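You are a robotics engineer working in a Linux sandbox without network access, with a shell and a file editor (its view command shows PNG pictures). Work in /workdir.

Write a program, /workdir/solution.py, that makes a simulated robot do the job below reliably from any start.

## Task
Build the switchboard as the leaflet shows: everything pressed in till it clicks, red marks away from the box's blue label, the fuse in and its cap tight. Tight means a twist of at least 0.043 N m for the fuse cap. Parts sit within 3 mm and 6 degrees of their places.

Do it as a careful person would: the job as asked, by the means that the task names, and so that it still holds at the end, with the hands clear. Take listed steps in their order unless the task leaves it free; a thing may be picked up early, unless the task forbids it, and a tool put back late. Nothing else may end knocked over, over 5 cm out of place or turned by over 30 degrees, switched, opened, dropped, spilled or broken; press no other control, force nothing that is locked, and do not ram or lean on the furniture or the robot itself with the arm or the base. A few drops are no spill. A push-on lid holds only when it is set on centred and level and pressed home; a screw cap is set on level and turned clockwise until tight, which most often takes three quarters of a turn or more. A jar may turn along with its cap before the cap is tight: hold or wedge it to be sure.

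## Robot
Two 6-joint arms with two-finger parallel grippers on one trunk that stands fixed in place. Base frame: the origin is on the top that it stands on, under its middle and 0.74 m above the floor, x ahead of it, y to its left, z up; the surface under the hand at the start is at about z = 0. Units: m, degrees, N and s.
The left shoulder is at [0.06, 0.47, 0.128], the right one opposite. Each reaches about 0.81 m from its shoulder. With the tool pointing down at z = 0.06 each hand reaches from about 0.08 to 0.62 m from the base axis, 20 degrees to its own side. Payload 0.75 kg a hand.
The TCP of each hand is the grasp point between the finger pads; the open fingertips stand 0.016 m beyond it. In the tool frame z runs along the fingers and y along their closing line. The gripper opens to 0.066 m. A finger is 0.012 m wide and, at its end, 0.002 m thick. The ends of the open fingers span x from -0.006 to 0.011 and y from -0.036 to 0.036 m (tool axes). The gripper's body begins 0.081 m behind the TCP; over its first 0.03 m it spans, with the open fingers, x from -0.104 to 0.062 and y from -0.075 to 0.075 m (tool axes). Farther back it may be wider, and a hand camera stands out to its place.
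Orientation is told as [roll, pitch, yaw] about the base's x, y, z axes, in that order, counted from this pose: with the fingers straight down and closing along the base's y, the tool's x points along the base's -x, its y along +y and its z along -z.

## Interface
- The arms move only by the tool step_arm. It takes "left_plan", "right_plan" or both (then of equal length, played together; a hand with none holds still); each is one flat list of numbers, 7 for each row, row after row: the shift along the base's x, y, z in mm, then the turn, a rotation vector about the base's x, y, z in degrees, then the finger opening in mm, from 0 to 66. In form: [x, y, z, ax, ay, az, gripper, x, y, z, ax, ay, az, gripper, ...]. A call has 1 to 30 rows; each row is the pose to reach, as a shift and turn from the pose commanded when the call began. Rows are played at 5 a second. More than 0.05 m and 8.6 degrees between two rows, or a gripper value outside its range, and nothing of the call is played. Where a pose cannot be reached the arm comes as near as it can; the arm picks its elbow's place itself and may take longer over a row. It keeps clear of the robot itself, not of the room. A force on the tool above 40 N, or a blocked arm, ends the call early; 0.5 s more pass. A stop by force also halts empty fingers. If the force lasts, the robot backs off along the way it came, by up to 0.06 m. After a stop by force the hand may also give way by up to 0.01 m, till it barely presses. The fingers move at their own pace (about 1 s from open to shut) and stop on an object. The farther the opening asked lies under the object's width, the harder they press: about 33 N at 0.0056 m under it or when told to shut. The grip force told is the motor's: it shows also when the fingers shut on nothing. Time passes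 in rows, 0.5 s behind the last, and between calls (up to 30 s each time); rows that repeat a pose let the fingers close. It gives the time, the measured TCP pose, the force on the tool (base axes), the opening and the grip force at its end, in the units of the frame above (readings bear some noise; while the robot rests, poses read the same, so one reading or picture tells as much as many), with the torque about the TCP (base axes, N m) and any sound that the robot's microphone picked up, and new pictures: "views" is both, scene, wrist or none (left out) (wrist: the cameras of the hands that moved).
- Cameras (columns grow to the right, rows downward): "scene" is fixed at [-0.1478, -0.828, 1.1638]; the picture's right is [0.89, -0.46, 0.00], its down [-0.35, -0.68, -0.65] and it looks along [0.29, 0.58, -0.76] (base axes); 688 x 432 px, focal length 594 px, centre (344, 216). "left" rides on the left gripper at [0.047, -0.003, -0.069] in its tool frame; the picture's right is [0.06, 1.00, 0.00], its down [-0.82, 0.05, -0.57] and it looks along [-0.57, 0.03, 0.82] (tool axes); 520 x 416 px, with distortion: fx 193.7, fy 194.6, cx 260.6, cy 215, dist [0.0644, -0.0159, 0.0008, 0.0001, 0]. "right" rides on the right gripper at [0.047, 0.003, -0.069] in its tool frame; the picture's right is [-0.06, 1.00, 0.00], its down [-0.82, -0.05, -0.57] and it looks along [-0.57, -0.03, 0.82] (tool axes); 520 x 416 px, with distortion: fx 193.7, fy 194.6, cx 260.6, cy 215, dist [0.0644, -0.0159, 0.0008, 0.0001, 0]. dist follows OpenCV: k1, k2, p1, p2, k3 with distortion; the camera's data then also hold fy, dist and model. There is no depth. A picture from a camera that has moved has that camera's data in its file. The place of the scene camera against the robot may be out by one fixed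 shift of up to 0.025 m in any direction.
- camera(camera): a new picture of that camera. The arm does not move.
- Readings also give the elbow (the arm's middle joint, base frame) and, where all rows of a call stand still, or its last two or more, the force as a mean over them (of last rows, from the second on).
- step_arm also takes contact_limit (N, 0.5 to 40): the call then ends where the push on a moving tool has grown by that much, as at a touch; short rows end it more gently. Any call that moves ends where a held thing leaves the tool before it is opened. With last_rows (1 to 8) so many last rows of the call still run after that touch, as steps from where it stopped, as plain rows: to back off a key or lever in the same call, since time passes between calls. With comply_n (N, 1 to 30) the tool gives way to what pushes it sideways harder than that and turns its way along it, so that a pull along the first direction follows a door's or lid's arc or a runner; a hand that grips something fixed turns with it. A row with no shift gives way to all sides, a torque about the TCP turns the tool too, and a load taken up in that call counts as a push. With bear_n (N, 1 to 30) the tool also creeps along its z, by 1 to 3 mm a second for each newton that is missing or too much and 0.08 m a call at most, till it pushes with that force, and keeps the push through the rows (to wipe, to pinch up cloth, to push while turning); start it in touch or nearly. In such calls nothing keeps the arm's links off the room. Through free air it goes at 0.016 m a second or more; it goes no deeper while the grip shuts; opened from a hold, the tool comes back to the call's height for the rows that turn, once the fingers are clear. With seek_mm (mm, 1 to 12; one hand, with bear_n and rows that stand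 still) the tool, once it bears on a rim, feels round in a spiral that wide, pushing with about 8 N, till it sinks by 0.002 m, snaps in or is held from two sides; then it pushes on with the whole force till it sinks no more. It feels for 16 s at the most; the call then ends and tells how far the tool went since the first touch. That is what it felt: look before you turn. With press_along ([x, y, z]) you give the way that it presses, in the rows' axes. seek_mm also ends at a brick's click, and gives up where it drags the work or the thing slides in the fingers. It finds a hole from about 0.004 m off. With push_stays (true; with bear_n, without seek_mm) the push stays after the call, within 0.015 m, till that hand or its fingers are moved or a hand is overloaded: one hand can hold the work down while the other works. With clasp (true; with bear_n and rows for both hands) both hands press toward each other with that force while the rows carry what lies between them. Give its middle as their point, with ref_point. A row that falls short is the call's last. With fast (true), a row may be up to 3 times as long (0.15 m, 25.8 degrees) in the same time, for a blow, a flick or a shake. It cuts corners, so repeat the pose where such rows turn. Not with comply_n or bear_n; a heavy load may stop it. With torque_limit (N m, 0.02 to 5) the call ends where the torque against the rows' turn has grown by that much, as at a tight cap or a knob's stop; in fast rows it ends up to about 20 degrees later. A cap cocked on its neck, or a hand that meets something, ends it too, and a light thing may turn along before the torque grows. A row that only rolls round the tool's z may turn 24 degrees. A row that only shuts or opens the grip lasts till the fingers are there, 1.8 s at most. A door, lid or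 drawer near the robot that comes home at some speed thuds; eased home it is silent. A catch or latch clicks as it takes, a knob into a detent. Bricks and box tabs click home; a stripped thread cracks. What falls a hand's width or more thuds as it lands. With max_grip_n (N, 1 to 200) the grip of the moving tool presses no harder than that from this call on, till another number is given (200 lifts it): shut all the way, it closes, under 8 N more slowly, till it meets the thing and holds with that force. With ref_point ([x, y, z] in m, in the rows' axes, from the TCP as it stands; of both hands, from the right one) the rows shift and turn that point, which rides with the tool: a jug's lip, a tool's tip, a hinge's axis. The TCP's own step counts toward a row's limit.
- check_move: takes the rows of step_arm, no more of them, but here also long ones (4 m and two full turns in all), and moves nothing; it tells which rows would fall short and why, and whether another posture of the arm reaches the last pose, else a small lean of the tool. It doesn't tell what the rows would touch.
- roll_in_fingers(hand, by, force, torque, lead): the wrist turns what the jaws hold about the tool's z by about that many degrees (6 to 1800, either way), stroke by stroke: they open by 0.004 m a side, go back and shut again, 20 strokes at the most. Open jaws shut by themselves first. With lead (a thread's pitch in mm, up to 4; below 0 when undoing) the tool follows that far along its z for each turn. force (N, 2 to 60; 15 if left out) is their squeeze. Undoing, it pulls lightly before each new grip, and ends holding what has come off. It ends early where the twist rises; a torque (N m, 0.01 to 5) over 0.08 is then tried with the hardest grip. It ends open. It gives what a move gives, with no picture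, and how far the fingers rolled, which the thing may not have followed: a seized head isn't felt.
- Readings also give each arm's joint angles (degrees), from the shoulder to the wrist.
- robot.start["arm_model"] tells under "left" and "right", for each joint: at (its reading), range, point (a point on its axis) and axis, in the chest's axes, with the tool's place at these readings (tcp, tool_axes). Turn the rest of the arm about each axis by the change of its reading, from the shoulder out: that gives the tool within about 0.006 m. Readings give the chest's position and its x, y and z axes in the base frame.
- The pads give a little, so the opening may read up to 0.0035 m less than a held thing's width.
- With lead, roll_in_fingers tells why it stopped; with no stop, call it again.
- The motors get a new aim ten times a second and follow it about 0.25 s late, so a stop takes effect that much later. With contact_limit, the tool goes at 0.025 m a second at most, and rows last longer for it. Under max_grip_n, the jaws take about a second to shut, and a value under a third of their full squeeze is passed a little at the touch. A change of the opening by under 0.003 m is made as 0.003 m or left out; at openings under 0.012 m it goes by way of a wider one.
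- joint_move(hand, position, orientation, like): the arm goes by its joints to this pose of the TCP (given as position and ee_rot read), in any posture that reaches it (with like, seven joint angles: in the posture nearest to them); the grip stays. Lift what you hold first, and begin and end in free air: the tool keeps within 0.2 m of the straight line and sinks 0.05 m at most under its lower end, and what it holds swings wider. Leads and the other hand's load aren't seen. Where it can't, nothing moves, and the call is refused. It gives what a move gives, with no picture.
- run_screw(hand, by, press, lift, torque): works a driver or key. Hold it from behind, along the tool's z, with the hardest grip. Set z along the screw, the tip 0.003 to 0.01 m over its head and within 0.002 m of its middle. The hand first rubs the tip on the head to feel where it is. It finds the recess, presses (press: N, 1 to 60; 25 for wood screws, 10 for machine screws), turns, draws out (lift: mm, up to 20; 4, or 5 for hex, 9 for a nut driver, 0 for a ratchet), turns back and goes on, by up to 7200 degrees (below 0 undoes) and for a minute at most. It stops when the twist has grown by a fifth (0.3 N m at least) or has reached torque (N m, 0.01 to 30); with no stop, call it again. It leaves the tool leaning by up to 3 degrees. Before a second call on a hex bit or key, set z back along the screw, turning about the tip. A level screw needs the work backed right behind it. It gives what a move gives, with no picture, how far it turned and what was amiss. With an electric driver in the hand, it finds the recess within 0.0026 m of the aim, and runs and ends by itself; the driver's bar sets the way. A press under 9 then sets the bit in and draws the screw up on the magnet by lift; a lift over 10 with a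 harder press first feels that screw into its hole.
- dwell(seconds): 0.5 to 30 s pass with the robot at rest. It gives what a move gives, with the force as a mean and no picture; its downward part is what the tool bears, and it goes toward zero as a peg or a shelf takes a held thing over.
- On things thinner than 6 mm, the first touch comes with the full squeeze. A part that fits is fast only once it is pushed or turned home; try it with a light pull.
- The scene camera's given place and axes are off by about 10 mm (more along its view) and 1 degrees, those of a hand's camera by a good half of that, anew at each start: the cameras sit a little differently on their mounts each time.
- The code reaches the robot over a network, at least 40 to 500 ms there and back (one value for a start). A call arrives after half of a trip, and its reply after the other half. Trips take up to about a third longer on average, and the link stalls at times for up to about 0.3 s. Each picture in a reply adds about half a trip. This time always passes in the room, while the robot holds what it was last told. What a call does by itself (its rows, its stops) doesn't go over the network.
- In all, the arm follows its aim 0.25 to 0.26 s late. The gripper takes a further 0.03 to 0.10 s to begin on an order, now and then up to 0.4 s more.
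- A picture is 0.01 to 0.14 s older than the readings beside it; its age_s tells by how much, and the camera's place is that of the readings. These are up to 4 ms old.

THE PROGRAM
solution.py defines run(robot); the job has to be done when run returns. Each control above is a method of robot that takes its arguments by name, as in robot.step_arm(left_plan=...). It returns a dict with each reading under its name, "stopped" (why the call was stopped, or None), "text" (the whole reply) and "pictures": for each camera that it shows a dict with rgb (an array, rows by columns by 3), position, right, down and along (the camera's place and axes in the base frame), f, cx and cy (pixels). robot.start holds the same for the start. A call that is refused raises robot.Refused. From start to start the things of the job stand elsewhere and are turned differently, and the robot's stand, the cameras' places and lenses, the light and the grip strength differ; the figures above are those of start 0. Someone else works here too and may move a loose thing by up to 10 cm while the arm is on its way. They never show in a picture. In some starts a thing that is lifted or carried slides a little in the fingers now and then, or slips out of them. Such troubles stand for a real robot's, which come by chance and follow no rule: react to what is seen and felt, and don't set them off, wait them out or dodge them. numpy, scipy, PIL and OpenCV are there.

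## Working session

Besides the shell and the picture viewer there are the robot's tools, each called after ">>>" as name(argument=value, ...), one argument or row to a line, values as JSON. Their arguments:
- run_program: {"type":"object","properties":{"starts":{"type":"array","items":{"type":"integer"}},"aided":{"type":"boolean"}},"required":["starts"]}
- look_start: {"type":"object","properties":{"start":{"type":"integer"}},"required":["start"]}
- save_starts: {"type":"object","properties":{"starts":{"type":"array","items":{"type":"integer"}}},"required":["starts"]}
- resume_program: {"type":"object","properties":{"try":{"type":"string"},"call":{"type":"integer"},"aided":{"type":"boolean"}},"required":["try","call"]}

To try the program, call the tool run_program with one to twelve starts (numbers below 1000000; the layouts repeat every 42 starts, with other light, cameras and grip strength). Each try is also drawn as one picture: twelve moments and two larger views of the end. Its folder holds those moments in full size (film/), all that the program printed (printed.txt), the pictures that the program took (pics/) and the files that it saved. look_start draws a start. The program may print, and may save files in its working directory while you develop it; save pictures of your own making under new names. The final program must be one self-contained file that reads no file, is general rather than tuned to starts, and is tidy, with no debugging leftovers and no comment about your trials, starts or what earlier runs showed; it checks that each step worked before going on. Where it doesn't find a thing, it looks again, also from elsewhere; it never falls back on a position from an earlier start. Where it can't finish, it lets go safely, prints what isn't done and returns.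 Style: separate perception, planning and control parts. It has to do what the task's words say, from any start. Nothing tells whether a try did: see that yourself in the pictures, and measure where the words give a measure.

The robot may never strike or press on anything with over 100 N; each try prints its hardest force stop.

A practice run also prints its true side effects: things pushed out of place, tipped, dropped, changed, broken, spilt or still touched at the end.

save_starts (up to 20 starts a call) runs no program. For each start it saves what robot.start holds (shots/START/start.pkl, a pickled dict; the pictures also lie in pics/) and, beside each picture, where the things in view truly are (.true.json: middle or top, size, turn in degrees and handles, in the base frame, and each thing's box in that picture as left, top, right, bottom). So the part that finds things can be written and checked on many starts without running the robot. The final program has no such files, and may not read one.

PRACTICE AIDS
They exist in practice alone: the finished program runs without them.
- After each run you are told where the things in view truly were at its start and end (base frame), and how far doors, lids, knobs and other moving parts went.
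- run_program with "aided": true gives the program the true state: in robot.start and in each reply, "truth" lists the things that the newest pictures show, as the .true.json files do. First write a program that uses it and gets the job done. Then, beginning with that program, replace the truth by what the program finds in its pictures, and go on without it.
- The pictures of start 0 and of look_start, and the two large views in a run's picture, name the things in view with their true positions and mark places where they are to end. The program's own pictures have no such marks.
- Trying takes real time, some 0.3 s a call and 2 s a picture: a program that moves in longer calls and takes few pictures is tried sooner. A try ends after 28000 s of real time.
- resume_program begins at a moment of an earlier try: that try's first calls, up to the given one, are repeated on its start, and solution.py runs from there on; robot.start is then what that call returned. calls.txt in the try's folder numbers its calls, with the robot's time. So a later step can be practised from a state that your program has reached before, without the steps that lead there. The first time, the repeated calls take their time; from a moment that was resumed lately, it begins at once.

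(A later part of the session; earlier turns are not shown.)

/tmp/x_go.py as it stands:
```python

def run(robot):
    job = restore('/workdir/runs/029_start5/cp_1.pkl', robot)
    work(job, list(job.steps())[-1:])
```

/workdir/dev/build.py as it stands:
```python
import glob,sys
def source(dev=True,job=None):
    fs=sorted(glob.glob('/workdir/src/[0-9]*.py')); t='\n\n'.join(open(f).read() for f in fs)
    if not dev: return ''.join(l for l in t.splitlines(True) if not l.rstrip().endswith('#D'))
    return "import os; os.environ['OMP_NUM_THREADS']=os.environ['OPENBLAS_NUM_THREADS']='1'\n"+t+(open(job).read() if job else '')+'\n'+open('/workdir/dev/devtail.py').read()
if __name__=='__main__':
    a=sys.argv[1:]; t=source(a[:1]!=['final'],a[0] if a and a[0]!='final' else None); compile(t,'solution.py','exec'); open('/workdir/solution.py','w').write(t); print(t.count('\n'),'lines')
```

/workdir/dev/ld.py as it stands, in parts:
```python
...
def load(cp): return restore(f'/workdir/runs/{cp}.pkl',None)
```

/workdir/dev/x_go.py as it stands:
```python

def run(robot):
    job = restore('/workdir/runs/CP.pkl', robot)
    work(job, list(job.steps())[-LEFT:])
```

```bash
cd /workdir; cat src/40_planning.py src/50_control.py
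```

```text
# ======================================================================================================
# Planning
# ======================================================================================================

HOVER, JAW_ROOM = 40.0, 14.0
LEAFLET_SLOPE = 1.42


class Grips:
    """Ways to pinch a part: the tool's poses in the part's frame, the widths, and what speaks against each.

    A pinch is its middle, the closing line, the width, how far the tips reach past the middle, and its cost.
    """

    def __init__(self, pinches):
        poses, widths, costs = [], [], []
        for middle, closing, width, depth, cost in pinches:
            first = X if abs(closing[2]) > 0.9 else -Z
            for across in (closing, -closing):
                along = turn(np.arange(48)[:, None] * 7.5 * DEG * across) @ first
                if middle[2] < 15 and 38 < width < 39:
                    along = along[along[:, 2] > -0.1]
                rotation = np.stack([np.cross(across, along), np.broadcast_to(across, along.shape), along], -1)
                poses += list(rigid(rotation, middle + depth * along) @ shift(-TIP))
                widths += [width] * len(along)
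                costs += [cost] * len(along)
        self.poses, self.widths, self.costs = np.array(poses), np.array(widths), np.array(costs)


def module_pinches(kind):
    half, top = SHAPES[kind].high[0], min(SHAPES[kind].high[2], 34)
    pinches = [((0, 0, 26.5), Y, 45, 6, 0), ((0, 0, 26.5), X, 2 * half, 3.5, 1), ((0, 0, 11), Y, 38.2, 6, 2)]
    pinches += [((0, y, 26.5), X, 2 * half, 3.5, 5) for y in both(17)]
    if kind in WIDE:
        return pinches + [((x, 0, 26.5), Y, 45, 5, 5) for x in both(17)]
    return pinches + [((0, y, top / 2), Z, top, 5, 4 + abs(y) / 5) for y in (0, -14, 14)]


def round_pinches(height, width, depth, cost=0):
    return [((0, 0, height), turn(angle * DEG * Z) @ X, width, depth, cost) for angle in range(0, 180, 15)]


GRIPS = {kind: Grips(module_pinches(kind)) for kind in NARROW + WIDE}
GRIPS.update({
    'frame': Grips([((x, 0, height), Y, 58.6, depth, abs(x) / 20 + cost) for x in (0, -25, 25, -50, 50)
                    for height, depth, cost in ((5, 2.8, 0), (6, 1.5, 1))]),
    'knob': Grips(round_pinches(9, 24.8, 4.5)), 'fuse cap': Grips(round_pinches(11, 18.3, 5)),
    'fuse': Grips(round_pinches(26, 6, 2) + [((0, 0, z), Y, 6, -2, 4) for z in (6, 26)])})
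TURNING_GRIPS = Grips([((0, 0, 12), Y, 18.3, 5.5, 0)]).poses[np.r_[0:5, 44:48]]
TURNING_STEP = 8 * DEG

POKES = Grips(round_pinches(0, 0, 0)).poses
POKES = POKES[POKES[:, 2, 2] < -0.7]


def hand_outline():
    """Points on a hand, with how they spread as the jaws open, the room they want and the least they need."""
    points, spreads = [], []
    for back in (0, 5, 11, 19, 30, 44, 60, 78):
        for x in np.linspace(TIP_REAR[0] + EDGE_REAR[0] * back, TIP_FRONT[0] + EDGE_FRONT[0] * back, 2 + back // 25):
            for y in (0, JAW_ROOM / 2 + 2 + EDGE_FRONT[1] * back):
                points += [(x, side * y, TIP[2] - back) for side in both(1)]
                spreads += both(0.5)
    body = lattice(np.linspace(-104, 62, 9), np.linspace(-75, 75, 9), (-81, -115))
    rim = (np.abs(body[:, 0] + 21) > 82) | (np.abs(body[:, 1]) > 74)
    body = body[rim | ((body[:, 2] > -90) & (np.arange(len(body)) % 4 == 0))]
    points = np.concatenate([points, body, lattice([64], (-22, 0, 22), [-57]), rod(45, (-150, -190, -230), sides=8)])
    spreads = np.pad(spreads, (0, len(points) - len(spreads)))
    back = np.minimum(TIP[2] - points[:, 2], 96)
    return points, spreads, 3.5 + 0.25 * back, 0.7 + 0.04 * back


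OUTLINE, OUTLINE_SPREAD, ROOM_WANTED, ROOM_NEEDED = hand_outline()


class Relief:
    """How high the unknown things on the table may be, from the lines of sight that end on the bare table."""

    CELL, CORNER, SIZE = 8.0, np.array([-240.0, -840, 0]), (145, 211, 46)
    LEVELS = np.array([0, 8, 16, 28, 40, 56, 72, 96, 120, 152, 184, 224, 264, 304])

    def __init__(self):
        self.places = lattice(*[np.arange(count) for count in self.SIZE[:2]]) * self.CELL + self.CORNER[:2]
        self.heights = np.full(len(self.places), 330.0)
        self.bare = np.zeros(len(self.places), bool)
        self.distances, self.sides = np.full(self.SIZE, 100.0), (-500, 500)

    def carve(self, view, camera):
        table = cv2.erode((view.labels == TABLE).astype(np.uint8), np.ones((4, 4), np.uint8)).astype(np.int8)
        near = norm(self.places - camera[:2, 3]) < 2.2 * camera[2, 3]
        for level in self.LEVELS[self.LEVELS < camera[2, 3] - 20]:
            cells = np.flatnonzero(near & (self.heights > level))
            points = np.c_[self.places[cells], np.full(len(cells), level)]
            steep = norm(points[:, :2] - camera[:2, 3]) < 3 * (camera[2, 3] - level)
            free = cells[steep & (view.label_at(apply(inverse(camera), points), table) == 1)]
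            self.heights[free], self.bare[free] = level, self.bare[free] | (level == 0)

    def update(self, world):
        """Leaves out what is known by its shape, and what lies beside the table, and works out the distances."""
        flat, grid = np.pad(self.places, ((0, 0), (0, 1))), self.SIZE[:2]
        for thing in world.standing():
            pose = world.pose_of(thing)
            gaps = thing.shape.distance(apply(inverse(pose), flat + apply(pose, thing.shape.middle)[2] * Z))
            self.heights[gaps < 20], self.bare[gaps < 8] = 0, True
        for middle, radius in FEET:
            self.heights[norm(self.places - middle) < radius + 25] = 0
        heights = ndimage.grey_opening(self.heights.reshape(grid), (2, 2))
        bare, ahead = ndimage.binary_opening(self.bare.reshape(grid)), self.places[:, 0].reshape(grid)
        covered = ~bare & (ndimage.uniform_filter1d(1.0 * bare, 15, axis=0, origin=-7) < 0.2) & (ahead > 400)
        foot = ndimage.median_filter(np.where(covered, ahead, np.inf).min(0), 5)
        heights = np.where(ahead >= foot, np.minimum(LEAFLET_SLOPE * (ahead - foot + self.CELL), 330), heights)
        sides = np.flatnonzero(bare.sum(0) > 25)
        self.sides = sides[[0, -1]] * self.CELL + self.CORNER[1]
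        heights[:, :sides[0] + 3] = heights[:, sides[-1] - 2:] = heights[ahead < FEET[1][0][0]] = 0
        solid = np.arange(self.SIZE[2]) * self.CELL < heights[..., None]
        self.distances = ndimage.distance_transform_edt(~solid) * self.CELL

    def distance(self, points):
        cells = np.clip(np.rint((points - self.CORNER) / self.CELL).astype(int), 0, np.array(self.SIZE) - 1)
        return self.distances[cells[..., 0], cells[..., 1], cells[..., 2]]


class Carry:
    """One carry of a part: with which hand and grip, and to where."""

    def __init__(self, hand, grip, width, target, final, cost):
        self.hand, self.grip, self.width, self.target, self.final, self.cost = hand, grip, width, target, final, cost


class Planner:
    """Chooses grips, places to set things down, viewpoints, and the ways between."""

    def __init__(self, world):
        self.world, self.relief = world, Relief()

    def gaps(self, points, without=(), horizon=30):
        """How far points are from the things and the robot's own posts, up to a horizon."""
        flat = points.reshape(-1, 3)
        gaps = np.minimum(self.relief.distance(flat), horizon)
        x, y, z = np.array(flat.T, np.float32)
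        for middle, radius in POSTS:
            near = np.flatnonzero((x < middle[0] + radius + horizon) & (np.abs(y - middle[1]) < radius + horizon))
            gaps[near] = np.minimum(gaps[near], norm(flat[near, :2] - middle) - radius)
        low = np.flatnonzero(z < 80 + horizon)
        x, y, z = x[low], y[low], z[low]
        for thing in self.world.standing():
            if thing not in without:
                pose = self.world.pose_of(thing)
                corners = apply(pose, thing.shape.corners)
                least, most = (corners.min(0) - horizon).tolist(), (corners.max(0) + horizon).tolist()
                near = low[(x > least[0]) & (x < most[0]) & (y > least[1]) & (y < most[1]) & (z < most[2])]
                gaps[near] = np.minimum(gaps[near], thing.shape.distance(apply(inverse(pose), flat[near])))
        return gaps.reshape(points.shape[:-1])

    def crowding(self, poses, widths, without=()):
        """For hand poses, how much room is lacking: 0 with all that is wanted, 1 with just what is needed."""
        points = apply(poses, OUTLINE) + (np.reshape(widths, (-1, 1)) * OUTLINE_SPREAD)[..., None] * poses[:, None, :3, 1]
        crowding = ((ROOM_WANTED - points[..., 2]) / (ROOM_WANTED - ROOM_NEEDED)).max(1, initial=0)
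        fit = crowding <= 1
        lack = (ROOM_WANTED - self.gaps(points[fit], without)) / (ROOM_WANTED - ROOM_NEEDED)
        crowding[fit] = np.maximum(crowding[fit], lack.max(1, initial=0))
        return crowding

    def room_cost(self, poses, widths, without=()):
        crowding = self.crowding(poses, widths, without)
        return np.where(crowding > 1, np.inf, 5 * crowding ** 2)

    def posture_cost(self, hand, poses):
        """Grows toward the end of the arm's reach, the joints' stops and the straight wrist."""
        joints = self.world.joints_for(hand, poses) / DEG
        spare = np.minimum(joints - JOINT_RANGE[:, 0] / DEG, JOINT_RANGE[:, 1] / DEG - joints).min(-1)
        lack = np.stack([(18 - spare) / 13, (50 - joints[..., 2]) / 26, (35 - joints[..., 4]) / 22]).clip(0)
        return np.where(lack.max(0) > 1, np.inf, 3 * (lack ** 2).sum(0))

    def staging_places(self, thing):
        """Free spots on the table, spread over each arm's side and the ground that both can reach."""
        spots = lattice(np.arange(120, 521, 20), np.arange(-500, 501, 20), [12])
        room = np.min([self.gaps(spots, [thing], 90), *((spots[:, 1:2] - self.relief.sides) * (1, -1) - 40).T], 0)
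        reach = np.array([norm(spots[:, :2] - SHOULDER[hand][:2]) for hand in HANDS])
        chosen = []
        for wish, count in ((-np.maximum(reach.max(0) - 560, 0), 8), (-np.abs(reach[0] - 380) / 4, 6),
                            (-np.abs(reach[1] - 380) / 4, 6)):
            worth = np.where(room > 25, room + 0.6 * wish, -np.inf)
            for _ in range(count):
                for spot in chosen:
                    worth[norm(spots - spot) < 50] = -np.inf
                if np.isfinite(worth.max()):
                    chosen.append(spots[worth.argmax()])
        return chosen

    def staging_poses(self, thing):
        """Groups of poses to set a part down in: upright, or as it rests now, or on the way between."""
        rests = thing.shape.rests
        if thing.parent in HANDS:
            useful = range(min(len(rests), 3))
        else:
            now = np.argmax([rest[2, :3] @ self.world.pose_of(thing)[2, :3] for rest in rests])
            useful = {0, now, *((1, 2) if now == 5 else (1,) if now == 2 and len(rests) == 3 else ())}
        if thing.kind == 'fuse':
            useful = [1]
        yaws = np.arange(0, 360, 30) * DEG
        return [planar(x, y, yaws) @ rests[k] for x, y, _ in self.staging_places(thing) for k in useful]

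    def next_carry(self, thing, goals, goal_costs, allowed, width=None, host=None):
        """The first of the cheapest series of carries that brings a part to one of the goals, or None.

        Without goals it is to stand upright anywhere. A held part, of this width, keeps its grip for now.
        """
        grips, held = GRIPS[thing.kind], thing.parent in HANDS
        tools, widths, grip_costs = grips.poses, grips.widths, grips.costs
        if held:
            tools, widths = np.concatenate([tools, [inverse(thing.pose)]]), np.r_[widths, width]
            grip_costs = np.r_[grip_costs, np.inf]
        groups = [np.eye(4)[None] if held else self.world.pose_of(thing)[None], np.reshape(goals, (-1, 4, 4))]
        groups += self.staging_poses(thing)
        places, group = np.concatenate(groups), np.repeat(np.arange(len(groups)), [len(g) for g in groups])
        lean = np.arccos(np.clip(-places[:, 2, :3] @ tools[:, :3, 2].T, -1, 1))
        level = np.abs(places[:, 2, :3] @ tools[:, :3, 1].T) < np.where(np.isfinite(grip_costs), 0.15, 0.5)
        place, tool = np.nonzero((lean < 56 * DEG) & level & (group >= held)[:, None])
        poses = places[place] @ tools[tool]
        cost = np.full((len(places), 2, len(tools)), np.inf, np.float32)
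        for side, hand in enumerate(HANDS):
            within = norm(poses[:, :3, 3] - HAND_LENGTH * poses[:, :3, 2] - SHOULDER[hand]) < 625
            cost[place[within], side, tool[within]] = (
                self.posture_cost(hand, shift(HOVER * Z) @ poses[within])
                + (lean[place, tool] / DEG / np.where(group[place] == 1, 13, 45))[within] ** 2)
        ends = np.full(len(places), np.inf)
        ends[group == 1] = goal_costs
        if not len(goals):
            ends[(group > 1) & (places[:, 2, 2] > 0.99)] = 0
        checked, asked = set(), set()
        while True:
            steps, total = self._cheapest_carries(cost, ends, grip_costs, HANDS.index(thing.parent) if held else None)
            if not steps:
                return None
            unchecked = {group[index] for index, _, _ in steps} - checked
            for number in unchecked:
                members = np.flatnonzero(group == number)
                index, tool = np.nonzero(np.isfinite(cost[members]).any(1))
                cost[members[index], :, tool] += self.room_cost(places[members[index]] @ tools[tool], widths[tool], [thing, host])[:, None]
                if number > 1:
                    points = apply(places[members], thing.shape.points[::6])
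                    room = self.gaps(points, [thing]).min(1)
                    cost[members] += np.where(room < 8, np.inf, (np.maximum(30 - room, 0) / 12) ** 2)[:, None, None]
            checked |= unchecked
            if unchecked:
                continue
            for index, side, tool in set(steps) - asked:
                asked.add((index, side, tool))
                if not allowed(HANDS[side], places[index] @ tools[tool], widths[tool]):
                    cost[index, side, tool] = np.inf
            if all(np.isfinite(cost[step]) for step in steps):
                index, side, tool = steps[0 if held else 1]
                note('  plan', thing.kind, total, [(HANDS[s][0], int(group[i]), int(lean[i, t] / DEG), round(float(cost[i, s, t]), 1)) for i, s, t in steps], len(checked), len(asked))  #D
                return Carry(HANDS[side], tools[tool], widths[tool], places[index], group[index] == 1, total)

    @staticmethod
    def _cheapest_carries(cost, ends, grip_costs, holder):
        """The takings and settings down, as (place, hand, grip), of the best way from place 0 or from a hand."""
        stages, to_go = [], ends
        for _ in range(4):
            arrive = cost + to_go[:, None, None].astype(np.float32)
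            onward = arrive.min(0)
            stages.append((to_go, arrive.argmin(0), onward + grip_costs + 6))
            better = np.minimum(ends, (cost + stages[-1][2].astype(np.float32)).min((1, 2)))
            if np.allclose(better, to_go):
                break
            to_go = better
        _, target, onward = stages[-1]
        if holder is None:
            steps, place, total = [], 0, (cost[0] + onward).min()
        else:
            place = target[holder, -1]
            steps, total = [(place, holder, cost.shape[2] - 1)], cost[place, holder, -1] + stages[-1][0][place]
            stages.pop()
        if not np.isfinite(total):
            return [], total
        for _, target, onward in stages[::-1]:
            if np.isinf(ends[place]):
                side, tool = np.unravel_index((cost[place] + onward).argmin(), onward.shape)
                steps += [(place, side, tool), (target[side, tool], side, tool)]
                place = target[side, tool]
        return steps, total

    def poke(self, point, without, hands=HANDS):
        """The hand and pose in which the shut fingertips bear best on a point from above."""
        poses = shift(point) @ POKES
        lean = np.arccos(np.clip(-poses[:, 2, 2], -1, 1))
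        cost = (lean / (12 * DEG)) ** 2 + self.room_cost(poses, -JAW_ROOM, without)
        costs = np.array([cost + self.posture_cost(hand, shift(HOVER * Z) @ poses) + 2 * (hand != hands[0]) for hand in hands])
        side, best = np.unravel_index(costs.argmin(), costs.shape)
        if np.isinf(costs.min()):
            raise Trouble('a place to press is out of reach')
        return hands[side], poses[best]

    def stroke(self, seat, grips, hands, without):
        """The hand, and its poses in a seat's frame, for a long and upright clockwise turn about the seat's axis."""
        spins, options = planar(0, 0, -np.arange(0, 2 * np.pi - 1e-6, TURNING_STEP)), []
        for hand, grip in itertools.product(hands, grips):
            poses = seat @ spins @ grip
            free = self.posture_cost(hand, shift(HOVER * Z) @ poses) + self.room_cost(poses, 18, without) < 7
            counts = [np.r_[np.roll(free, -first), False].argmin() for first in range(len(free))]
            if max(counts) > 1:
                cost = (angle_between(grip[:3, 2], -Z) / (10 * DEG)) ** 2 + 40 / (max(counts) - 1)
                options.append((cost, hand, np.roll(spins, -np.argmax(counts), 0)[:max(counts)] @ grip))
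        if not options:
            raise Trouble('there is no room to turn the cap')
        return min(options, key=lambda option: option[0])[1:]

    def viewpoint(self, point, facing=Z, distances=(150, 200, 260), tried=(), hands=HANDS, without=()):
        """The hand and pose from which a point is seen best, squarely to a face and unlike before; or None."""
        azimuth, height, distance, aside = lattice(np.arange(0, 360, 15) * DEG, np.array([30, 42, 55, 70, 85]) * DEG,
                                                   distances, np.array([0, 15, 28]) * DEG).T
        toward = np.c_[np.cos(azimuth) * np.cos(height), np.sin(azimuth) * np.cos(height), np.sin(height)]
        right = np.c_[-np.sin(azimuth), np.cos(azimuth), 0 * azimuth]
        along = (turn(-aside[:, None] * right) @ -toward[..., None])[..., 0]
        cameras = rigid(np.stack([right, np.cross(along, right), along], -1), point + distance[:, None] * toward)
        cost = aside - 3 * np.log(np.maximum(toward @ facing - 0.15, 1e-4) * (150 / distance) ** 2)
        for before in tried:
            cost += 6 * np.maximum(1 - norm(cameras[:, :3, 3] - before) / 90, 0)
        scene = [(thing.shape, shift(-point) @ self.world.pose_of(thing)) for thing in self.world.standing() if thing not in without]
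        cost += 8 * np.isfinite(render(scene, toward)[0])
        options = []
        for hand in hands:
            poses = cameras @ inverse(self.world.mounts[hand])
            total = cost + self.posture_cost(hand, poses)
            best = np.argsort(total)[:300]
            total = total[best] + 2 * self.room_cost(shift(-15 * Z) @ poses[best], OPEN - JAW_ROOM)
            options.append((total.min(), hand, poses[best[total.argmin()]]))
        total, hand, pose = min(options, key=lambda option: option[0])
        return (hand, pose) if total < 18 else None

    def route(self, hand, joints, goal, width, load=None):
        """A path of joint angles to a pose, straight or over a higher or nearer way, whichever is clearer."""
        world, options = self.world, []
        start, end = world.hand_pose(hand, joints), world.joints_for(hand, goal)
        for height, reach in ((0, 700), (100, 595), (150, 590), (220, 570), (220, 440), (300, 540), (300, 420)):
            corners = [joints, end]
            if height:
                corners[1:1] = [world.joints_for(hand, raised(hand, pose, height, reach)) for pose in (start, goal)]
            path = np.concatenate([joint_steps(a, b) for a, b in zip(corners, corners[1:])])
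            poses = np.array([world.hand_pose(hand, angles) for angles in path])
            crowding = self.crowding(poses, width)
            low = apply(poses, TIP[None])
            if load is not None:
                low = apply(poses @ load.pose, load.shape.points[::10])
            gaps = np.minimum(self.gaps(low), low[..., 2]).min(1)
            crowding = np.maximum(crowding, (28 - gaps) / 22)
            options.append((len(path) / 30 + (crowding ** 2).sum() + 50 * np.maximum(crowding - 0.9, 0).sum(), path))
        note('  route', [round(float(o[0]), 1) for o in options]) if min(o[0] for o in options) > 5 else 0  #D
        return min(options, key=lambda option: option[0])[1]


POSTS = [(FEET[0][0], 40)] + [(SHOULDER[hand][:2], 70) for hand in HANDS]


def raised(hand, pose, height, reach):
    """A pose lifted to a height, and drawn in till the wrist is within a reach of the shoulder."""
    pose = shift(max(height - pose[2, 3], 0) * Z) @ pose
    wrist = pose[:3, 3] - HAND_LENGTH * pose[:3, 2] - SHOULDER[hand]
    allowed = np.sqrt(max(reach ** 2 - wrist[2] ** 2, 200 ** 2))
    return shift(min(allowed / norm(wrist[:2]) - 1, 0) * wrist * (1, 1, 0)) @ pose


def joint_steps(first, last):
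    count = int((np.abs(last - first) / (np.array([3, 3, 4, 7, 5, 7]) * DEG)).max()) + 1
    return first + (last - first) * np.arange(1, count + 1)[:, None] / count


def radial_pose(hand, azimuth, reach, height, lean=0):
    """The hand pointing down, its camera toward the shoulder. The azimuth counts toward the other arm."""
    return (shift(SHOULDER[hand] * (1, 1, 0)) @ planar(0, 0, -SIDE[hand] * azimuth * DEG)
            @ rigid(turn(-lean * DEG * Y) @ DOWN, (reach, 0, height)))


def survey_poses(hand, aside=0):
    outer = hand == 'right'
    for reach, height, lean, azimuths in ((200, 270, -20, (-25, 35, 95)[not outer:]), (300, 270, 0, (85, 50, 15, -20)[:3 + outer]),
                                          (410, 250, 0, (-25, 5, 40, 75)[not outer:]), (470, 240, 20, (62, 40, 17, -5)[:3 + outer])):
        for azimuth in azimuths:
            yield radial_pose(hand, azimuth + aside, reach, height, lean)
# ======================================================================================================
# Control
# ======================================================================================================

FRICTION_BAND = np.array([0.12, 0.58, 0.4, 0.12, 0.17, 0.18]) * DEG
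SAG = np.array([0, 0.11, 0.11, 0.9, 0.6, 0]) * DEG
STIFFNESS = np.array([100, 360, 400, 60, 125, 15]) * 1000.0  # N mm per radian


class Arm:
    """Moves one arm by its joint readings, and makes up for the friction and sag of its joints."""

    def __init__(self, robot, hand):
        self.robot, self.hand, self.reply = robot, hand, robot.start
        self.jaws, self.lag, self.band = OPEN, np.zeros(6), FRICTION_BAND.copy()
        self.command, self.casts, self.clicks = self.aim(self.joints, 0), [], 0

    def reading(self, name):
        return np.array(self.reply[f'{self.hand}_{name}'], float)

    @property
    def pose(self):
        rotation = Rotation.from_euler('xyz', self.reading('ee_rot'), degrees=True).as_matrix()
        return rigid(rotation @ DOWN, 1000 * self.reading('position'))

    @property
    def joints(self):
        return solve_joints(self.hand, self.pose)

    @property
    def opening(self):
        return 1000 * float(self.reading('opening'))

    @property
    def force(self):
        return self.reading('wrist_force')

    @property
    def roll_torque(self):
        """The torque against a clockwise turn of the tool about its z, which only the last joint's friction blurs."""
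        return -self.reading('torque') @ self.pose[:3, 2]

    def aim(self, joints, way):
        """The pose to command so that the joints, moving these ways, come to these angles."""
        load = gravity_load(self.hand, joints)
        band = self.band * np.maximum(1, load / 7.5)
        return chain(self.hand, joints - SAG * load + self.lag + way * band)[0]

    def rows(self, poses):
        turns = rotvec(poses[:, :3, :3] @ self.command[:3, :3].T) / DEG
        for last, this in zip(turns, turns[1:]):
            if norm(this - last) > norm(this - 360 * unit(this) - last):
                this -= 360 * unit(this)
        return np.c_[poses[:, :3, 3] - self.command[:3, 3], turns, np.full(len(poses), self.jaws)].ravel().tolist()

    def play(self, poses, **options):
        """Commands these poses one after the other, and tells whether all of them were played."""
        rows, last = [], self.command
        for pose in poses:
            gap = untwist(inverse(last) @ pose)
            count = int(max(norm(gap[:3]) / 45, norm(gap[3:]) / (8.2 * DEG))) + 1
            rows.extend(blend(last, pose, np.arange(1, count + 1) / count))
            last = pose
        rows = np.array(rows)
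        while len(rows):
            near = norm(rotvec(rows[:30, :3, :3] @ self.command[:3, :3].T)) < 150 * DEG
            count = len(near) if near.all() else near.argmin()
            self.reply = self.robot.step_arm(**{f'{self.hand}_plan': self.rows(rows[:count])}, **options)
            self.clicks += any(word in self.reply['text'] for word in ('snap', 'click'))
            note('    heard', extra(self.reply)) if 'heard' in self.reply['text'] else 0  #D
            if self.reply['stopped'] or 'out of reach' in self.reply['text']:
                note('stop', self.hand, extra(self.reply))  #D
                self.command = self.pose
                return False
            self.command, rows = rows[count - 1], rows[count:]
        return True

    def follow(self, path, **options):
        """Takes the joints along a path of angles, and leaves them at rest in the middle of their friction."""
        path, before = np.array(path), self.joints
        steps = np.diff(np.vstack([before, path]), axis=0)
        ways = np.sign(steps) * (np.abs(steps) > 0.03 * DEG / len(path))
        poses = list(self.aim(path, ways))
        if not self.play(poses + [poses[-1]] * 2 + [self.aim(path[-1], 0)], **options):
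            return False
        short = np.clip(path[-1] - self.joints, -1.5 * DEG, 1.5 * DEG)
        self.lag += 0.3 * short * np.abs(ways[-1])
        self.band = np.clip(self.band + 0.1 * short * ways[-1] * (0.3, 1, 1, 0, 0, 0),
                            0.7 * FRICTION_BAND, 1.5 * FRICTION_BAND)
        return True

    def press(self, joints, way, force=np.zeros(3)):
        """Aims the joints at these angles and, through their springs, adds a force at the fingertips."""
        moves = apply(chain(self.hand, joints + 1e-6 * np.eye(6))[0], TIP) - apply(chain(self.hand, joints)[0], TIP)
        pose = self.aim(joints + moves @ force / 1e-6 / STIFFNESS, way)
        return self.play([blend(self.command, pose, 0.5), pose, pose, pose])

    def set_jaws(self, opening, **options):
        self.jaws = float(np.clip(opening, 0, OPEN))
        self.play([self.command] * 2, **options)

    def view(self):
        self.play([self.command], views='wrist')
        view = View(self.reply['pictures'][self.hand], self.hand, self.joints, self.opening, self.casts)
        self.casts = (self.casts + [view.cast])[:18]
        return view
```

```bash
cd /workdir; cat dev/sum.sh dev/go.sh; cat dev/replay.py; ls dev; tail -40 runs/032_start96/notes.txt | cut -c1-220
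```

```text
#!/bin/bash
cd /workdir; for d in runs/$1_*; do echo "== $d"; grep -E "TROUBLE|CRASH|SEARCH|SLID|gone|stop |SEATED (cap|knob)|refind|route|cpu|check " $d/notes.txt | cut -c1-${2:-150}; echo "hops: $(grep -c '  insert \[' $d/notes.txt) fails: $(grep -c 'False score' $d/notes.txt)"; done; date
#!/bin/bash
# go.sh RUN LEFT [cpname]: builds a program that goes on from a checkpoint, and tells the call
cd /workdir; cp=${3:-$2}; sed "s#CP#$1/cp_$cp#; s#LEFT#$2#" dev/x_go.py > /tmp/x_go.py; python dev/build.py /tmp/x_go.py; grep "CHECKPOINT $cp " runs/$1/notes.txt
"""replay(run, cp, until, fn): re-runs a try's own program on its logged replies."""
import os; os.environ['OMP_NUM_THREADS']=os.environ['OPENBLAS_NUM_THREADS']='1'
import pickle,cv2,sys
class Stop(BaseException): pass
def replay(run,cp,until,fn,source=None,first=0):
    G={'__name__':'rp'}; exec(source or open(f'/workdir/runs/{run}/solution.py').read(),G)
    G['note']=lambda *a: print(f"[{G['DEV'].n}]",*[f'{x:.2f}' if isinstance(x,float) else x for x in a]) if G.get('SAY') else 0
    _v=G['Arm'].view
    def view(s): G['LAST']=_v(s); return G['LAST']
    G['Arm'].view=view
    L=pickle.load(open(f'/workdir/runs/{run}/log.pkl','rb'))
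    def full(r):
        r=dict(r)
        if r.get('pictures'): r['pictures']={k:{**v,'rgb':cv2.imdecode(v['rgb'],1)} for k,v in r['pictures'].items()}
        return r
    class R:
        start=full(L[0][2]); Refused=RuntimeError
        def __getattr__(s,name):
            def call(**kw):
                if G['DEV'].n>=until: raise Stop
                G['DEV'].n+=1; return full(L[G['DEV'].n-first][2])
            return call
    job=G['restore'](f'/workdir/runs/{cp}.pkl' if '/' in cp else f'/workdir/runs/{run}/cp_{cp}.pkl',R()) if cp else G['Job'](R())
    try: fn(job,G)
    except Stop: pass
    return job,G
def draw(G,w,v,scale=3,things=None):
    np=G['np']; img=cv2.resize((255*np.clip(v.image[:,:,::-1]/220,0,1)**.6).astype(np.uint8),None,fx=scale,fy=scale,interpolation=cv2.INTER_CUBIC)
    for t in things or w.things:
        if t.parent in G['HANDS'] and t.parent!=v.hand: continue
        M=w.in_camera(v,t); i,_=G['visible_edges'](v,t.shape,M,w.scene(v,[t]),w.camera(v)[2,:3])
        for p in v.project(G['apply'](M,t.shape.points[i])): cv2.circle(img,tuple(int(x) for x in ((p+.5)*scale-.5)*8),8,(0,255,255) if t.parent is None else (255,0,255),-1,cv2.LINE_AA,3)
    return img

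def last_view(G,job):
    return G['LAST']
__pycache__
arm.pkl
base.py
build.py
devtail.py
ed.py
fing.pkl
go.sh
kin.py
layouts.pkl
ld.py
m0.png
m1.png
m2.png
m3.png
miss_013_start18.png
miss_013_start40.png
mont.py
o1.txt
o2.txt
obs.pkl
off.py
replay.py
src_019
src_028
sum.sh
t1.py
t10.py
t11.py
t12.py
t13.py
t14.py
t15.py
t16.py
t17.py
t18.py
t19.py
t2.py
t20.py
t21.py
t22.py
t23.py
t24.py
t25.py
t26.py
t27.py
t28.py
t3.py
t4.py
t5.py
t6.py
t7.py
t8.py
t9.py
vis.py
x_cap.py
x_frame.py
x_fric.py
x_fuse.py
x_go.py
x_ins.py
x_near.py
x_probe.py
x_rest.py
x_stiff.py
x_survey.py
[298 p80]    bear 10 [ 0.3 -1.7 14.2] [-1.09 -0.63 -0.1 ]
[299 p80]    bear 15 [-0.7  2.3 13.4] [-1.09 -0.53 -0.1 ]
[300 p80]    bear 20 [-0.3 -0.4 19.4] [-1.09 -0.53 -0.1 ]
[301 p80]    bear 24 [ 0.5 -3.9 23. ] [-0.99 -0.43 -0.1 ]
[302 p80]    bear 28 [ 0.2 -0.1 25.5] [-0.99 -0.43 -0.1 ]
[303 p80]    bear 32 [-0.6  2.8 24.6] [-0.98 -0.43 -0.09]
[304 p80]    bear 35 [ 0.1 -0.9 30.7] [-0.87 -0.42 -0.19]
[305 p80]    bear 35 [ 1.1 -1.4 32.7] [-0.87 -0.42 -0.19]
[308 p81] TROUBLE the switch did not click
[312 p81]    borne 2.58 [-0.7  0.4  8.2]
[314 p81]    bear 10 [-1.5  1.   9. ] [-0.48  1.09 -0.32]
[315 p81]    bear 15 [-0.7  1.4 14. ] [-0.38  1.1  -0.33]
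[316 p81]    bear 20 [ 0.9 -1.2 20.6] [-0.38  1.19 -0.32]
[317 p81]    bear 24 [-1.7  3.4 20.7] [-0.38  1.19 -0.32]
[318 p81]    bear 28 [-0.7  0.5 25.1] [-0.38  1.19 -0.32]
[319 p81]    bear 32 [-0.7  1.2 25.9] [-0.28  1.29 -0.42]
[320 p81]    bear 35 [-1.2  4.  29.5] [-0.28  1.29 -0.42]
[321 p81]    bear 35 [ 2.1 -3.5 34. ] [-0.28  1.29 -0.42]
[324 p82] TROUBLE the switch did not click
[330 p82]    borne 2.44 [ 0.   0.4 10. ]
[332 p82]    bear 10 [ 0.1  0.9 12.7] [ 0.67 -0.23 -0.32]
[333 p82]    bear 15 [ 1.2 -0.7 18.8] [ 0.67 -0.23 -0.32]
[334 p82]    bear 20 [-0.9  1.7 19.4] [ 0.76 -0.23 -0.32]
[335 p82]    bear 24 [ 0.9 -1.6 23.3] [ 0.77 -0.13 -0.42]
[336 p82]    bear 28 [ 0.3 -2.2 28.7] [ 0.77 -0.13 -0.41]
[337 p82]    bear 32 [ 0.   0.4 27.7] [ 0.87 -0.13 -0.41]
[338 p82]    bear 35 [ 0.2 -2.  33.9] [ 0.87 -0.13 -0.41]
[339 p82]    bear 35 [ 0.  -0.9 33.4] [ 0.87 -0.14 -0.4 ]
[342 p83] TROUBLE the switch did not click
[347 p83]    borne 2.69 [ 0.1 -0.5  8.9]
[349 p83]    bear 10 [ 0.7  1.9 13.7] [-0.27  0.21 -0.11]
[350 p83]    bear 15 [-0.6 -0.3 18.4] [-0.18  0.11 -0.22]
[351 p83]    bear 20 [ 1.  -0.4 22.9] [-0.17  0.21 -0.2 ]
[352 p83]    bear 24 [-2.1  3.2 23.2] [-0.17  0.21 -0.2 ]
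[353 p83]    bear 28 [-2.5  5.7 23.8] [-0.08  0.12 -0.13]
[354 p83]    bear 32 [ 1.4 -3.6 32.4] [ 0.03  0.22 -0.22]
[355 p83]    bear 35 [-0.7  1.  33.5] [ 0.03  0.22 -0.22]
[356 p83]    bear 35 [ 0.7 -2.  34.2] [ 0.03  0.32 -0.22]
[359 p84] TROUBLE the switch did not click
[360 p84] cpu 40.40
```

```bash
cd /workdir; grep -n "stop" runs/032_start96/notes.txt | cut -c1-420 | head; echo; grep -n -B25 -A40 -m1 "^.*stop " runs/032_start96/notes.txt | cut -c1-200
```

```text
77:[176 p55] stop left left hand out of reach, approached as far as the arm can: row 17 (row 17: the arm would meet the robot's body; short by 0.002 m and 6.0 degrees)
78:[176 p55] TROUBLE the left arm was stopped on its way

52-[126 p45]     heard heard: snap
53-[126 p45]    bear 10 [0.5 0.2 8.7] [-0.48  0.13 -1.29]
54-[129 p46]   SEATED switch True [ 0.01 -0.18  0.71  0.23  0.08 -0.13]
55-[129 p46] CHECKPOINT 13 call 129
56-[130 p46]   plan socket 6.03 [('r', 0, 0, 0.0), ('r', 1, 0, 0.0)] 2 2
57-[133 p47]   take socket 16 True [-0.08 -0.19 -0.03 -0.09  0.44 -0.  ]
58-[135 p48]   take socket 0 True [-0.08 -0.21 -0.05 -0.15  0.42  0.03]
59-[137 p48]   grip [-0.86  0.46  0.11] opening 43.80 45.00
60-[139 p49]   held [-0.61  0.    0.54  0.08 -0.06 -0.04]
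61-[139 p49]   plan socket 0.04 [('r', 1, 0, 0.0)] 1 1
62-[144 p51]   align [-1.35 -0.24 -0.27 -0.15  0.13  0.03] [-0.01  0.1  -0.22 -0.12 -0.07 -0.02] True
63-[153 p51]   insert [0. 0. 0.] [-0.77  0.28  3.18  0.15  0.15  0.  ]
64-[154 p51]    bear 14 [-1.2 -2.1  6.1] [-0.68 -1.12 -3.79]
65-[156 p52]   inserted [-0.17 -0.23 -3.66 -0.19 -0.28 -0.06]
66-[156 p52]   let go at 1.34
67-[159 p53]   rest [-0.09 -0.08  1.18 -0.02 -0.08 -0.04]
68-[164 p53]    borne 4.37 [0.8 0.6 5.1]
69-[166 p53]    bear 10 [-0.2 -0.5 10.3] [-0.32  0.69  0.11]
70-[167 p53]    bear 15 [-0.9  0.2 14. ] [-0.21  0.78  0.01]
71-[168 p53]     heard heard: snap
72-[168 p53]    bear 20 [-0.9 -2.7 16.5] [-0.22  0.38 -0.95]
73-[171 p54]   SEATED socket True [-0.01 -0.    0.29 -0.02 -0.05  0.  ]
74-[171 p54] CHECKPOINT 12 call 171
75-[175 p55]   inspect switch 35.55 14.10
76-[175 p55]   route [6.4, 6.5, 9.6, 10.1, 10.1, 8.4, 8.4]
77:[176 p55] stop left left hand out of reach, approached as far as the arm can: row 17 (row 17: the arm would meet the robot's body; short by 0.002 m and 6.0 degrees)
78-[176 p55] TROUBLE the left arm was stopped on its way
79-[178 p56]   inspect switch 62.80 29.66
80-[178 p56]   route [6.3, 6.3, 8.7, 9.0, 9.0, 7.4, 7.4]
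81-[181 p57]   inspect switch 119.24 48.28
82-[183 p58]   inspect switch 164.54 53.56
83-[184 p58]   plan switch 20.05 [('l', 0, 2, 0.0), ('l', 19, 2, 0.0), ('l', 19, 32, 0.5), ('l', 18, 52, 1.5), ('l', 18, 0, 0.0), ('l', 1, 0, 0.0)] 30 6
84-[186 p59]   take switch 16 True [-0.04 -0.15 -0.07 -0.02 -0.15 -0.04]
85-[188 p60]   take switch 0 True [-0.13 -0.07 -0.11 -0.06 -0.2  -0.05]
86-[192 p60]   grip [ 0.39  0.57 -0.72] opening 43.80 45.00
87-[194 p61]   held [ 0.17  0.13  0.16  0.03 -0.65  0.01]
88-[194 p61]   plan switch 14.04 [('l', 28, 1, 0.0), ('l', 28, 32, 0.5), ('l', 26, 52, 1.5), ('l', 26, 0, 0.0), ('l', 1, 0, 0.0)] 26 5
89-[200 p62]   set down [ 0.4   1.97 -2.42  0.22 -1.93  0.35]
90-[202 p63]   plan switch 14.05 [('l', 0, 32, 0.5), ('l', 18, 52, 1.5), ('l', 18, 0, 0.0), ('l', 1, 0, 0.0)] 16 4
91-[205 p64]   take switch 16 True [ 0.04 -0.07  0.08  0.05 -0.07  0.01]
92-[207 p65]   take switch 0 True [ 0.09 -0.12  0.12  0.12 -0.25  0.01]
93-[211 p65]   grip [-0.84  0.36 -0.3 ] opening 43.80 45.00
94-[213 p66]   held [-0.88  0.01 -0.12 -0.16  1.14  0.36]
95-[213 p66]   plan switch 7.94 [('l', 26, 53, 1.9), ('l', 26, 0, 0.0), ('l', 1, 0, 0.0)] 15 3
96-[219 p67]   set down [-0.62  0.55  2.3  -0.04  1.35 -0.25]
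97-[221 p68]   plan switch 6.00 [('l', 0, 0, 0.0), ('l', 1, 0, 0.0)] 2 2
98-[224 p69]   take switch 16 True [ 0.3   0.09  0.05 -0.14  0.1   0.22]
99-[226 p70]   take switch 0 True [ 0.27  0.07  0.03 -0.25  0.17  0.26]
100-[228 p70]   grip [ 0.61 -0.22  0.73] opening 43.80 45.00
101-[230 p71]   held [0.43 0.08 1.17 0.06 1.96 0.26]
102-[230 p71]   plan switch 0.02 [('l', 1, 1, 0.0)] 1 1
103-[234 p73]   align [ 2.37  4.31 -0.7   0.41 -1.02  0.55] [ 0.18  0.09  0.27 -0.04 -0.1   0.07] True
104-[236 p74]   align [ 2.78  3.31  0.53  0.32 -0.79  0.36] [ 0.32 -0.43  0.15 -0.19 -0.08  0.02] True
105-[238 p75]   align [ 1.93  2.24  1.83  0.47 -0.69  0.09] [ 0.02 -0.01 -0.   -0.04 -0.    0.02] True
106-[240 p76]   align [ 2.2   1.28  0.04  0.23 -0.43  0.09] [ 0.9   0.47 -0.04  0.07 -0.23  0.  ] True
107-[251 p76]   insert [0. 0. 0.] [ 0.25  0.4   3.29  0.23 -0.42  0.11]
108-[252 p76]    bear 14 [-0.9  2.  11.5] [ 0.03 -0.02  1.05]
109-[253 p76]    bear 17 [ 0.7 -4.4  9.7] [-0.27  0.14 -3.15]
110-[254 p76]     heard heard: snap
111-[255 p77]   inserted [ 0.14 -0.09 -3.9  -0.01  0.01  0.18]
112-[255 p77]   let go at 1.10
113-[258 p78]   rest [-0.01 -0.04  1.2  -0.13  0.04  0.19]
114-[262 p78]    borne 3.61 [ 1.4 -0.8  8.2]
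115-[264 p78]    bear 10 [ 1.1 -2.   9.8] [ 0.19 -0.15 -0.7 ]
116-[265 p78]    bear 15 [-0.8  2.1 12. ] [ 0.4  -0.16 -1.49]
117-[266 p78]    bear 20 [ 1.2 -2.  19.1] [ 0.4  -0.06 -1.59]
```

```bash
cd /workdir; cat dev/devtail.py | head -80; python - <<'E'
import pickle,numpy as np
L=pickle.load(open('runs/032_start96/log.pkl','rb'))
for n in (175,176,177):
    name,kw,r=L[n]
    print(n,name,{k:(len(v)//7 if isinstance(v,list) else v) for k,v in kw.items()}, r['stopped'])
    for k,v in kw.items():
        if isinstance(v,list): print(np.round(np.reshape(v,(-1,7))[-5:],1))
    print(r['left_position'],r['left_ee_rot'], r['left_joint angles'])
print(L[176][2]['text'][:700])
E
```

```text
# ---------------- development only ----------------
import pickle, time as _time, os as _os, traceback as _tb
np.set_printoptions(suppress=True, linewidth=200, precision=2)
cv2.setNumThreads(1)
_LOG = []
_T0 = _time.process_time()
def note(*a):
    with open('notes.txt', 'a') as f: print(f'[{DEV.n} p{DEV.pics}]', *[f'{x:.2f}' if isinstance(x, (float, np.floating)) else x for x in a], file=f)
def extra(r):
    return ' | '.join(l for l in r['text'].split('\n') if not l.startswith(('left_', 'right_', 'chest', 'time_s', 'left joints', 'right joints')))[:400]
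class DEV:
    n = 0; pics = 0; truth = []
class Tap:
    def __init__(s, robot):
        s._r = robot; s.start = robot.start; s.Refused = robot.Refused; DEV.truth = robot.start.get('truth', [])
        _LOG.append(('start', {}, s._slim(robot.start)))
    def _slim(s, r):
        r = dict(r)
        if r.get('pictures'): r['pictures'] = {k: {**v, 'rgb': cv2.imencode('.png', np.ascontiguousarray(v['rgb']), [cv2.IMWRITE_PNG_COMPRESSION, 1])[1]} for k, v in r['pictures'].items()}
        return r
    def __getattr__(s, name):
        def call(**kw):
            r = getattr(s._r, name)(**kw); DEV.n += 1; DEV.pics += len(r.get('pictures') or {})
            if 'truth' in r and r.get('pictures'): DEV.truth = r['truth']
            _LOG.append((name, kw, s._slim(r))); return r
        return call
import sys as _sys, types as _types
def mm(T): return untwist(T)/[1,1,1,DEG,DEG,DEG]
def _register():
    m = _types.ModuleType('solmod'); _sys.modules['solmod'] = m
    for k, v in list(globals().items()):
        if isinstance(v, type) and v.__module__ in (__name__, 'solmod', 'builtins') and k[0].isupper():
            try: v.__module__ = 'solmod'; setattr(m, k, v)
            except TypeError: pass
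class _P(pickle.Pickler):
    def persistent_id(s, o): return 'robot' if isinstance(o, Tap) else 'view' if isinstance(o, View) else None
def checkpoint(name, state):
    _register(); note('CHECKPOINT', name, 'call', DEV.n)
    with open(f'cp_{name}.pkl', 'wb') as f: _P(f).dump((DEV.n, state))
def restore(path, robot):
    _register()
    class U(pickle.Unpickler):
        def persistent_load(s, p): return robot if p == 'robot' else None
    DEV.n, state = U(open(path, 'rb')).load(); return state
_run = run
def run(robot):
    try: _run(Tap(robot))
    except Exception: note('CRASH', _tb.format_exc()); print(_tb.format_exc()[-900:])
    finally:
        note('cpu', _time.process_time() - _T0); pickle.dump(_LOG, open('log.pkl', 'wb'))
VERBOSE = False
175 step_arm {'left_plan': 1, 'views': 'wrist'} None
[[ 0.  0.  0.  0.  0.  0. 66.]]
[0.0588, 0.3231, 0.1192] [-7.9, 70.8, 172.0] [142.1, 0.9, 0.0, 143.0, -35.8, 100.3, -24.2]
176 step_arm {'left_plan': 30} None
[[ 63.9  52.6  -6.  -48.4   0.8 118.1  66. ]
 [ 65.7  52.6  -5.  -50.3  -0.5 122.7  66. ]
 [ 67.8  52.6  -4.  -52.2  -1.8 127.2  66. ]
 [ 70.   52.4  -2.8 -54.1  -3.3 131.7  66. ]
 [ 72.5  52.3  -1.5 -55.9  -4.9 136.2  66. ]]
[0.1097, 0.3707, 0.1112] [21.3, 47.8, -89.8] [95.4, -8.9, 0.0, 140.1, -17.3, 97.6, 1.5]
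177 step_arm {'left_plan': 19} None
[[-44.  -43.8  11.3  25.7  -6.5 -67.1  66. ]
 [-49.7 -46.7  12.2  27.7  -7.6 -71.3  66. ]
 [-49.7 -46.7  12.2  27.7  -7.6 -71.3  66. ]
 [-49.7 -46.7  12.2  27.7  -7.6 -71.3  66. ]
 [-51.2 -47.8  12.6  26.5  -7.2 -71.2  66. ]]
[0.059, 0.3205, 0.1228] [-3.2, 69.1, 177.5] [140.9, -0.8, 0.0, 142.4, -35.9, 100.3, -24.2]
time_s: 388.4
left_position: [0.1097, 0.3707, 0.1112]
left_ee_rot: [21.3, 47.8, -89.8]
left_wrist_force: [1.2, 1.3, 1.7]
left_torque: [0.17, 0.04, -0.07]
left_opening: 0.0658
left_gripper_force: 0.0
left_joint angles: [95.4, -8.9, 0.0, 140.1, -17.3, 97.6, 1.5]
left_elbow: [0.0591, 0.4571, 0.4339]
left hand out of reach, approached as far as the arm can: row 17 (row 17: the arm would meet the robot's body; short by 0.002 m and 6.0 degrees)
right_position: [0.2764, -0.4692, 0.292]
right_ee_rot: [0.9, 3.8, 1.5]
right_wrist_force: [0.1, 0.4, 0.1]
right_torque: [-0.01, 0.0, -0.01]
right_opening: 0.066
right_gripper_force: 0.0
right_joint angles: [-0.5, -23.2, 0.0, 100.9, 0.8, 106.2, -1.8]
right_e
```

```bash
cd /workdir; for s in 88 101; do echo == $s; grep -n -B14 -A12 -m1 "no way" runs/032_start$s/notes.txt | cut -c1-220; done
```

```text
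== 88
177-[411 p103]    bear 15 [ 0.7 -1.1 10.6] [-0.43  0.18 -5.8 ]
178-[414 p104]   SEATED fuse holder True [ 0.02 -0.14  0.7   0.05 -0.06 -0.02]
179-[414 p104] CHECKPOINT 9 call 414
180-[415 p104]    check [145.05 -22.92  34.5 ] right hand would fall short: row 21, 22, 23 (row 21: the arm would meet the other arm; short by 0.046 m and 0.0 degrees; another posture of the arm reaches the last pose)
181-[416 p104]    check [148.17 374.66  17.49] left hand would fall short: row 18, 19 (row 18: the arm would meet the robot's body; short by 0.045 m and 0.0 degrees; no clear posture reaches the last pose from here; it d
182-[418 p104]    check [145.09 359.53  16.17] left hand would fall short: row 17, 18 (row 17: the arm would meet the robot's body; short by 0.04 m and 0.0 degrees; another posture of the arm reaches the last pose)
183-[419 p104]    check [145.26 360.38  17.13] left hand would fall short: row 18, 19 (row 18: the arm would meet the robot's body; short by 0.04 m and 0.0 degrees; another posture of the arm reaches the last pose)
184-[421 p104]    check [153.95 369.94  19.  ] left hand would fall short: row 18, 19 (row 18: the arm would meet the robot's body; short by 0.039 m and 0.0 degrees; no clear posture reaches the last pose from here; it d
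185-[423 p104]   plan pilot light 29.71 [('l', 0, 15, 1.2), ('l', 13, 15, 1.3), ('l', 13, 32, 0.5), ('l', 14, 52, 1.5), ('l', 14, 0, 0.0), ('l', 1, 0, 0.4)] 32 20
186-[425 p105]   take pilot light 16 True [ 0.03  0.04  0.04  0.01 -0.05 -0.  ]
187-[427 p106]   take pilot light 0 True [ 0.01 -0.01  0.02 -0.01 -0.02  0.03]
188-[429 p106]   grip [ 0.66  0.18 -0.87] opening 31.30 32.00
189-[431 p107]    SLID pilot light 0.77 0.98 [  2.74  -0.18  -0.33   0.17 -14.15  -1.7 ]
190-[431 p107]   held [  3.62  -0.21  -1.1    0.12 -14.19  -1.66]
191:[431 p107] TROUBLE no way was found to move the pilot light
192-[432 p107] TROUBLE no way was found to move the pilot light
193-[432 p107] TROUBLE no way was found to move the pilot light
194-[432 p107] TROUBLE no way was found to move the pilot light
195-[432 p107] TROUBLE no way was found to move the pilot light
196-[432 p107] TROUBLE no way was found to move the pilot light
197-[432 p107] TROUBLE no way was found to move the pilot light
198-[432 p107] CRASH Traceback (most recent call last):
199-  File "solution.py", line 2255, in run
200-    try: _run(Tap(robot))
201-         ~~~~^^^^^^^^^^^^
202-  File "solution.py", line 2195, in run
203-    work(job, list(job.steps()))
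== 101
211-[472 p117]   rest [ 0.07  0.02  5.87 -0.11  0.13  0.24]
212-[478 p117]    borne 8.92 [ 0.1  0.4 11.9]
213-[480 p117]    bear 10 [ 0.8 -0.1 12.8] [-0.28 -0.45  0.06]
214-[481 p117]    bear 15 [ 1.1  0.1 16.4] [ 0.55  0.67 -0.67]
215-[482 p117]     heard heard: snap
216-[482 p117]    bear 20 [ 0.2 -3.2 13.7] [-0.19  0.67 -5.43]
217-[485 p118]   SEATED switch True [-0.05 -0.05  0.05  0.16 -0.04 -0.04]
218-[485 p118] CHECKPOINT 7 call 485
219-[487 p118]   plan bell push 21.15 [('l', 0, 27, 0.4), ('l', 19, 27, 0.4), ('l', 19, 32, 0.5), ('l', 10, 52, 1.5), ('l', 10, 0, 0.0), ('l', 1, 0, 0.4)] 34 6
220-[489 p119]   take bell push 16 True [-0.03 -0.05 -0.08 -0.03 -0.01  0.03]
221-[491 p120]   take bell push 0 True [-0.07 -0.03 -0.01  0.01 -0.04 -0.01]
222-[493 p120]   grip [-0.75 -0.44 -0.61] opening 43.90 45.00
223-[495 p121]    SLID bell push 0.42 0.62 [ 3.33  0.9  -4.14  0.27 -1.38 -0.42]
224-[495 p121]   held [ 2.61  0.89 -4.82  0.6  -1.8  -0.34]
225:[495 p121] TROUBLE no way was found to move the bell push
226-[496 p121] TROUBLE no way was found to move the bell push
227-[496 p121] TROUBLE no way was found to move the bell push
228-[496 p121] TROUBLE no way was found to move the bell push
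229-[496 p121] TROUBLE no way was found to move the bell push
230-[496 p121] TROUBLE no way was found to move the bell push
231-[496 p121] TROUBLE no way was found to move the bell push
232-[496 p121] CRASH Traceback (most recent call last):
233-  File "solution.py", line 2255, in run
234-    try: _run(Tap(robot))
235-         ~~~~^^^^^^^^^^^^
236-  File "solution.py", line 2195, in run
237-    work(job, list(job.steps()))
```

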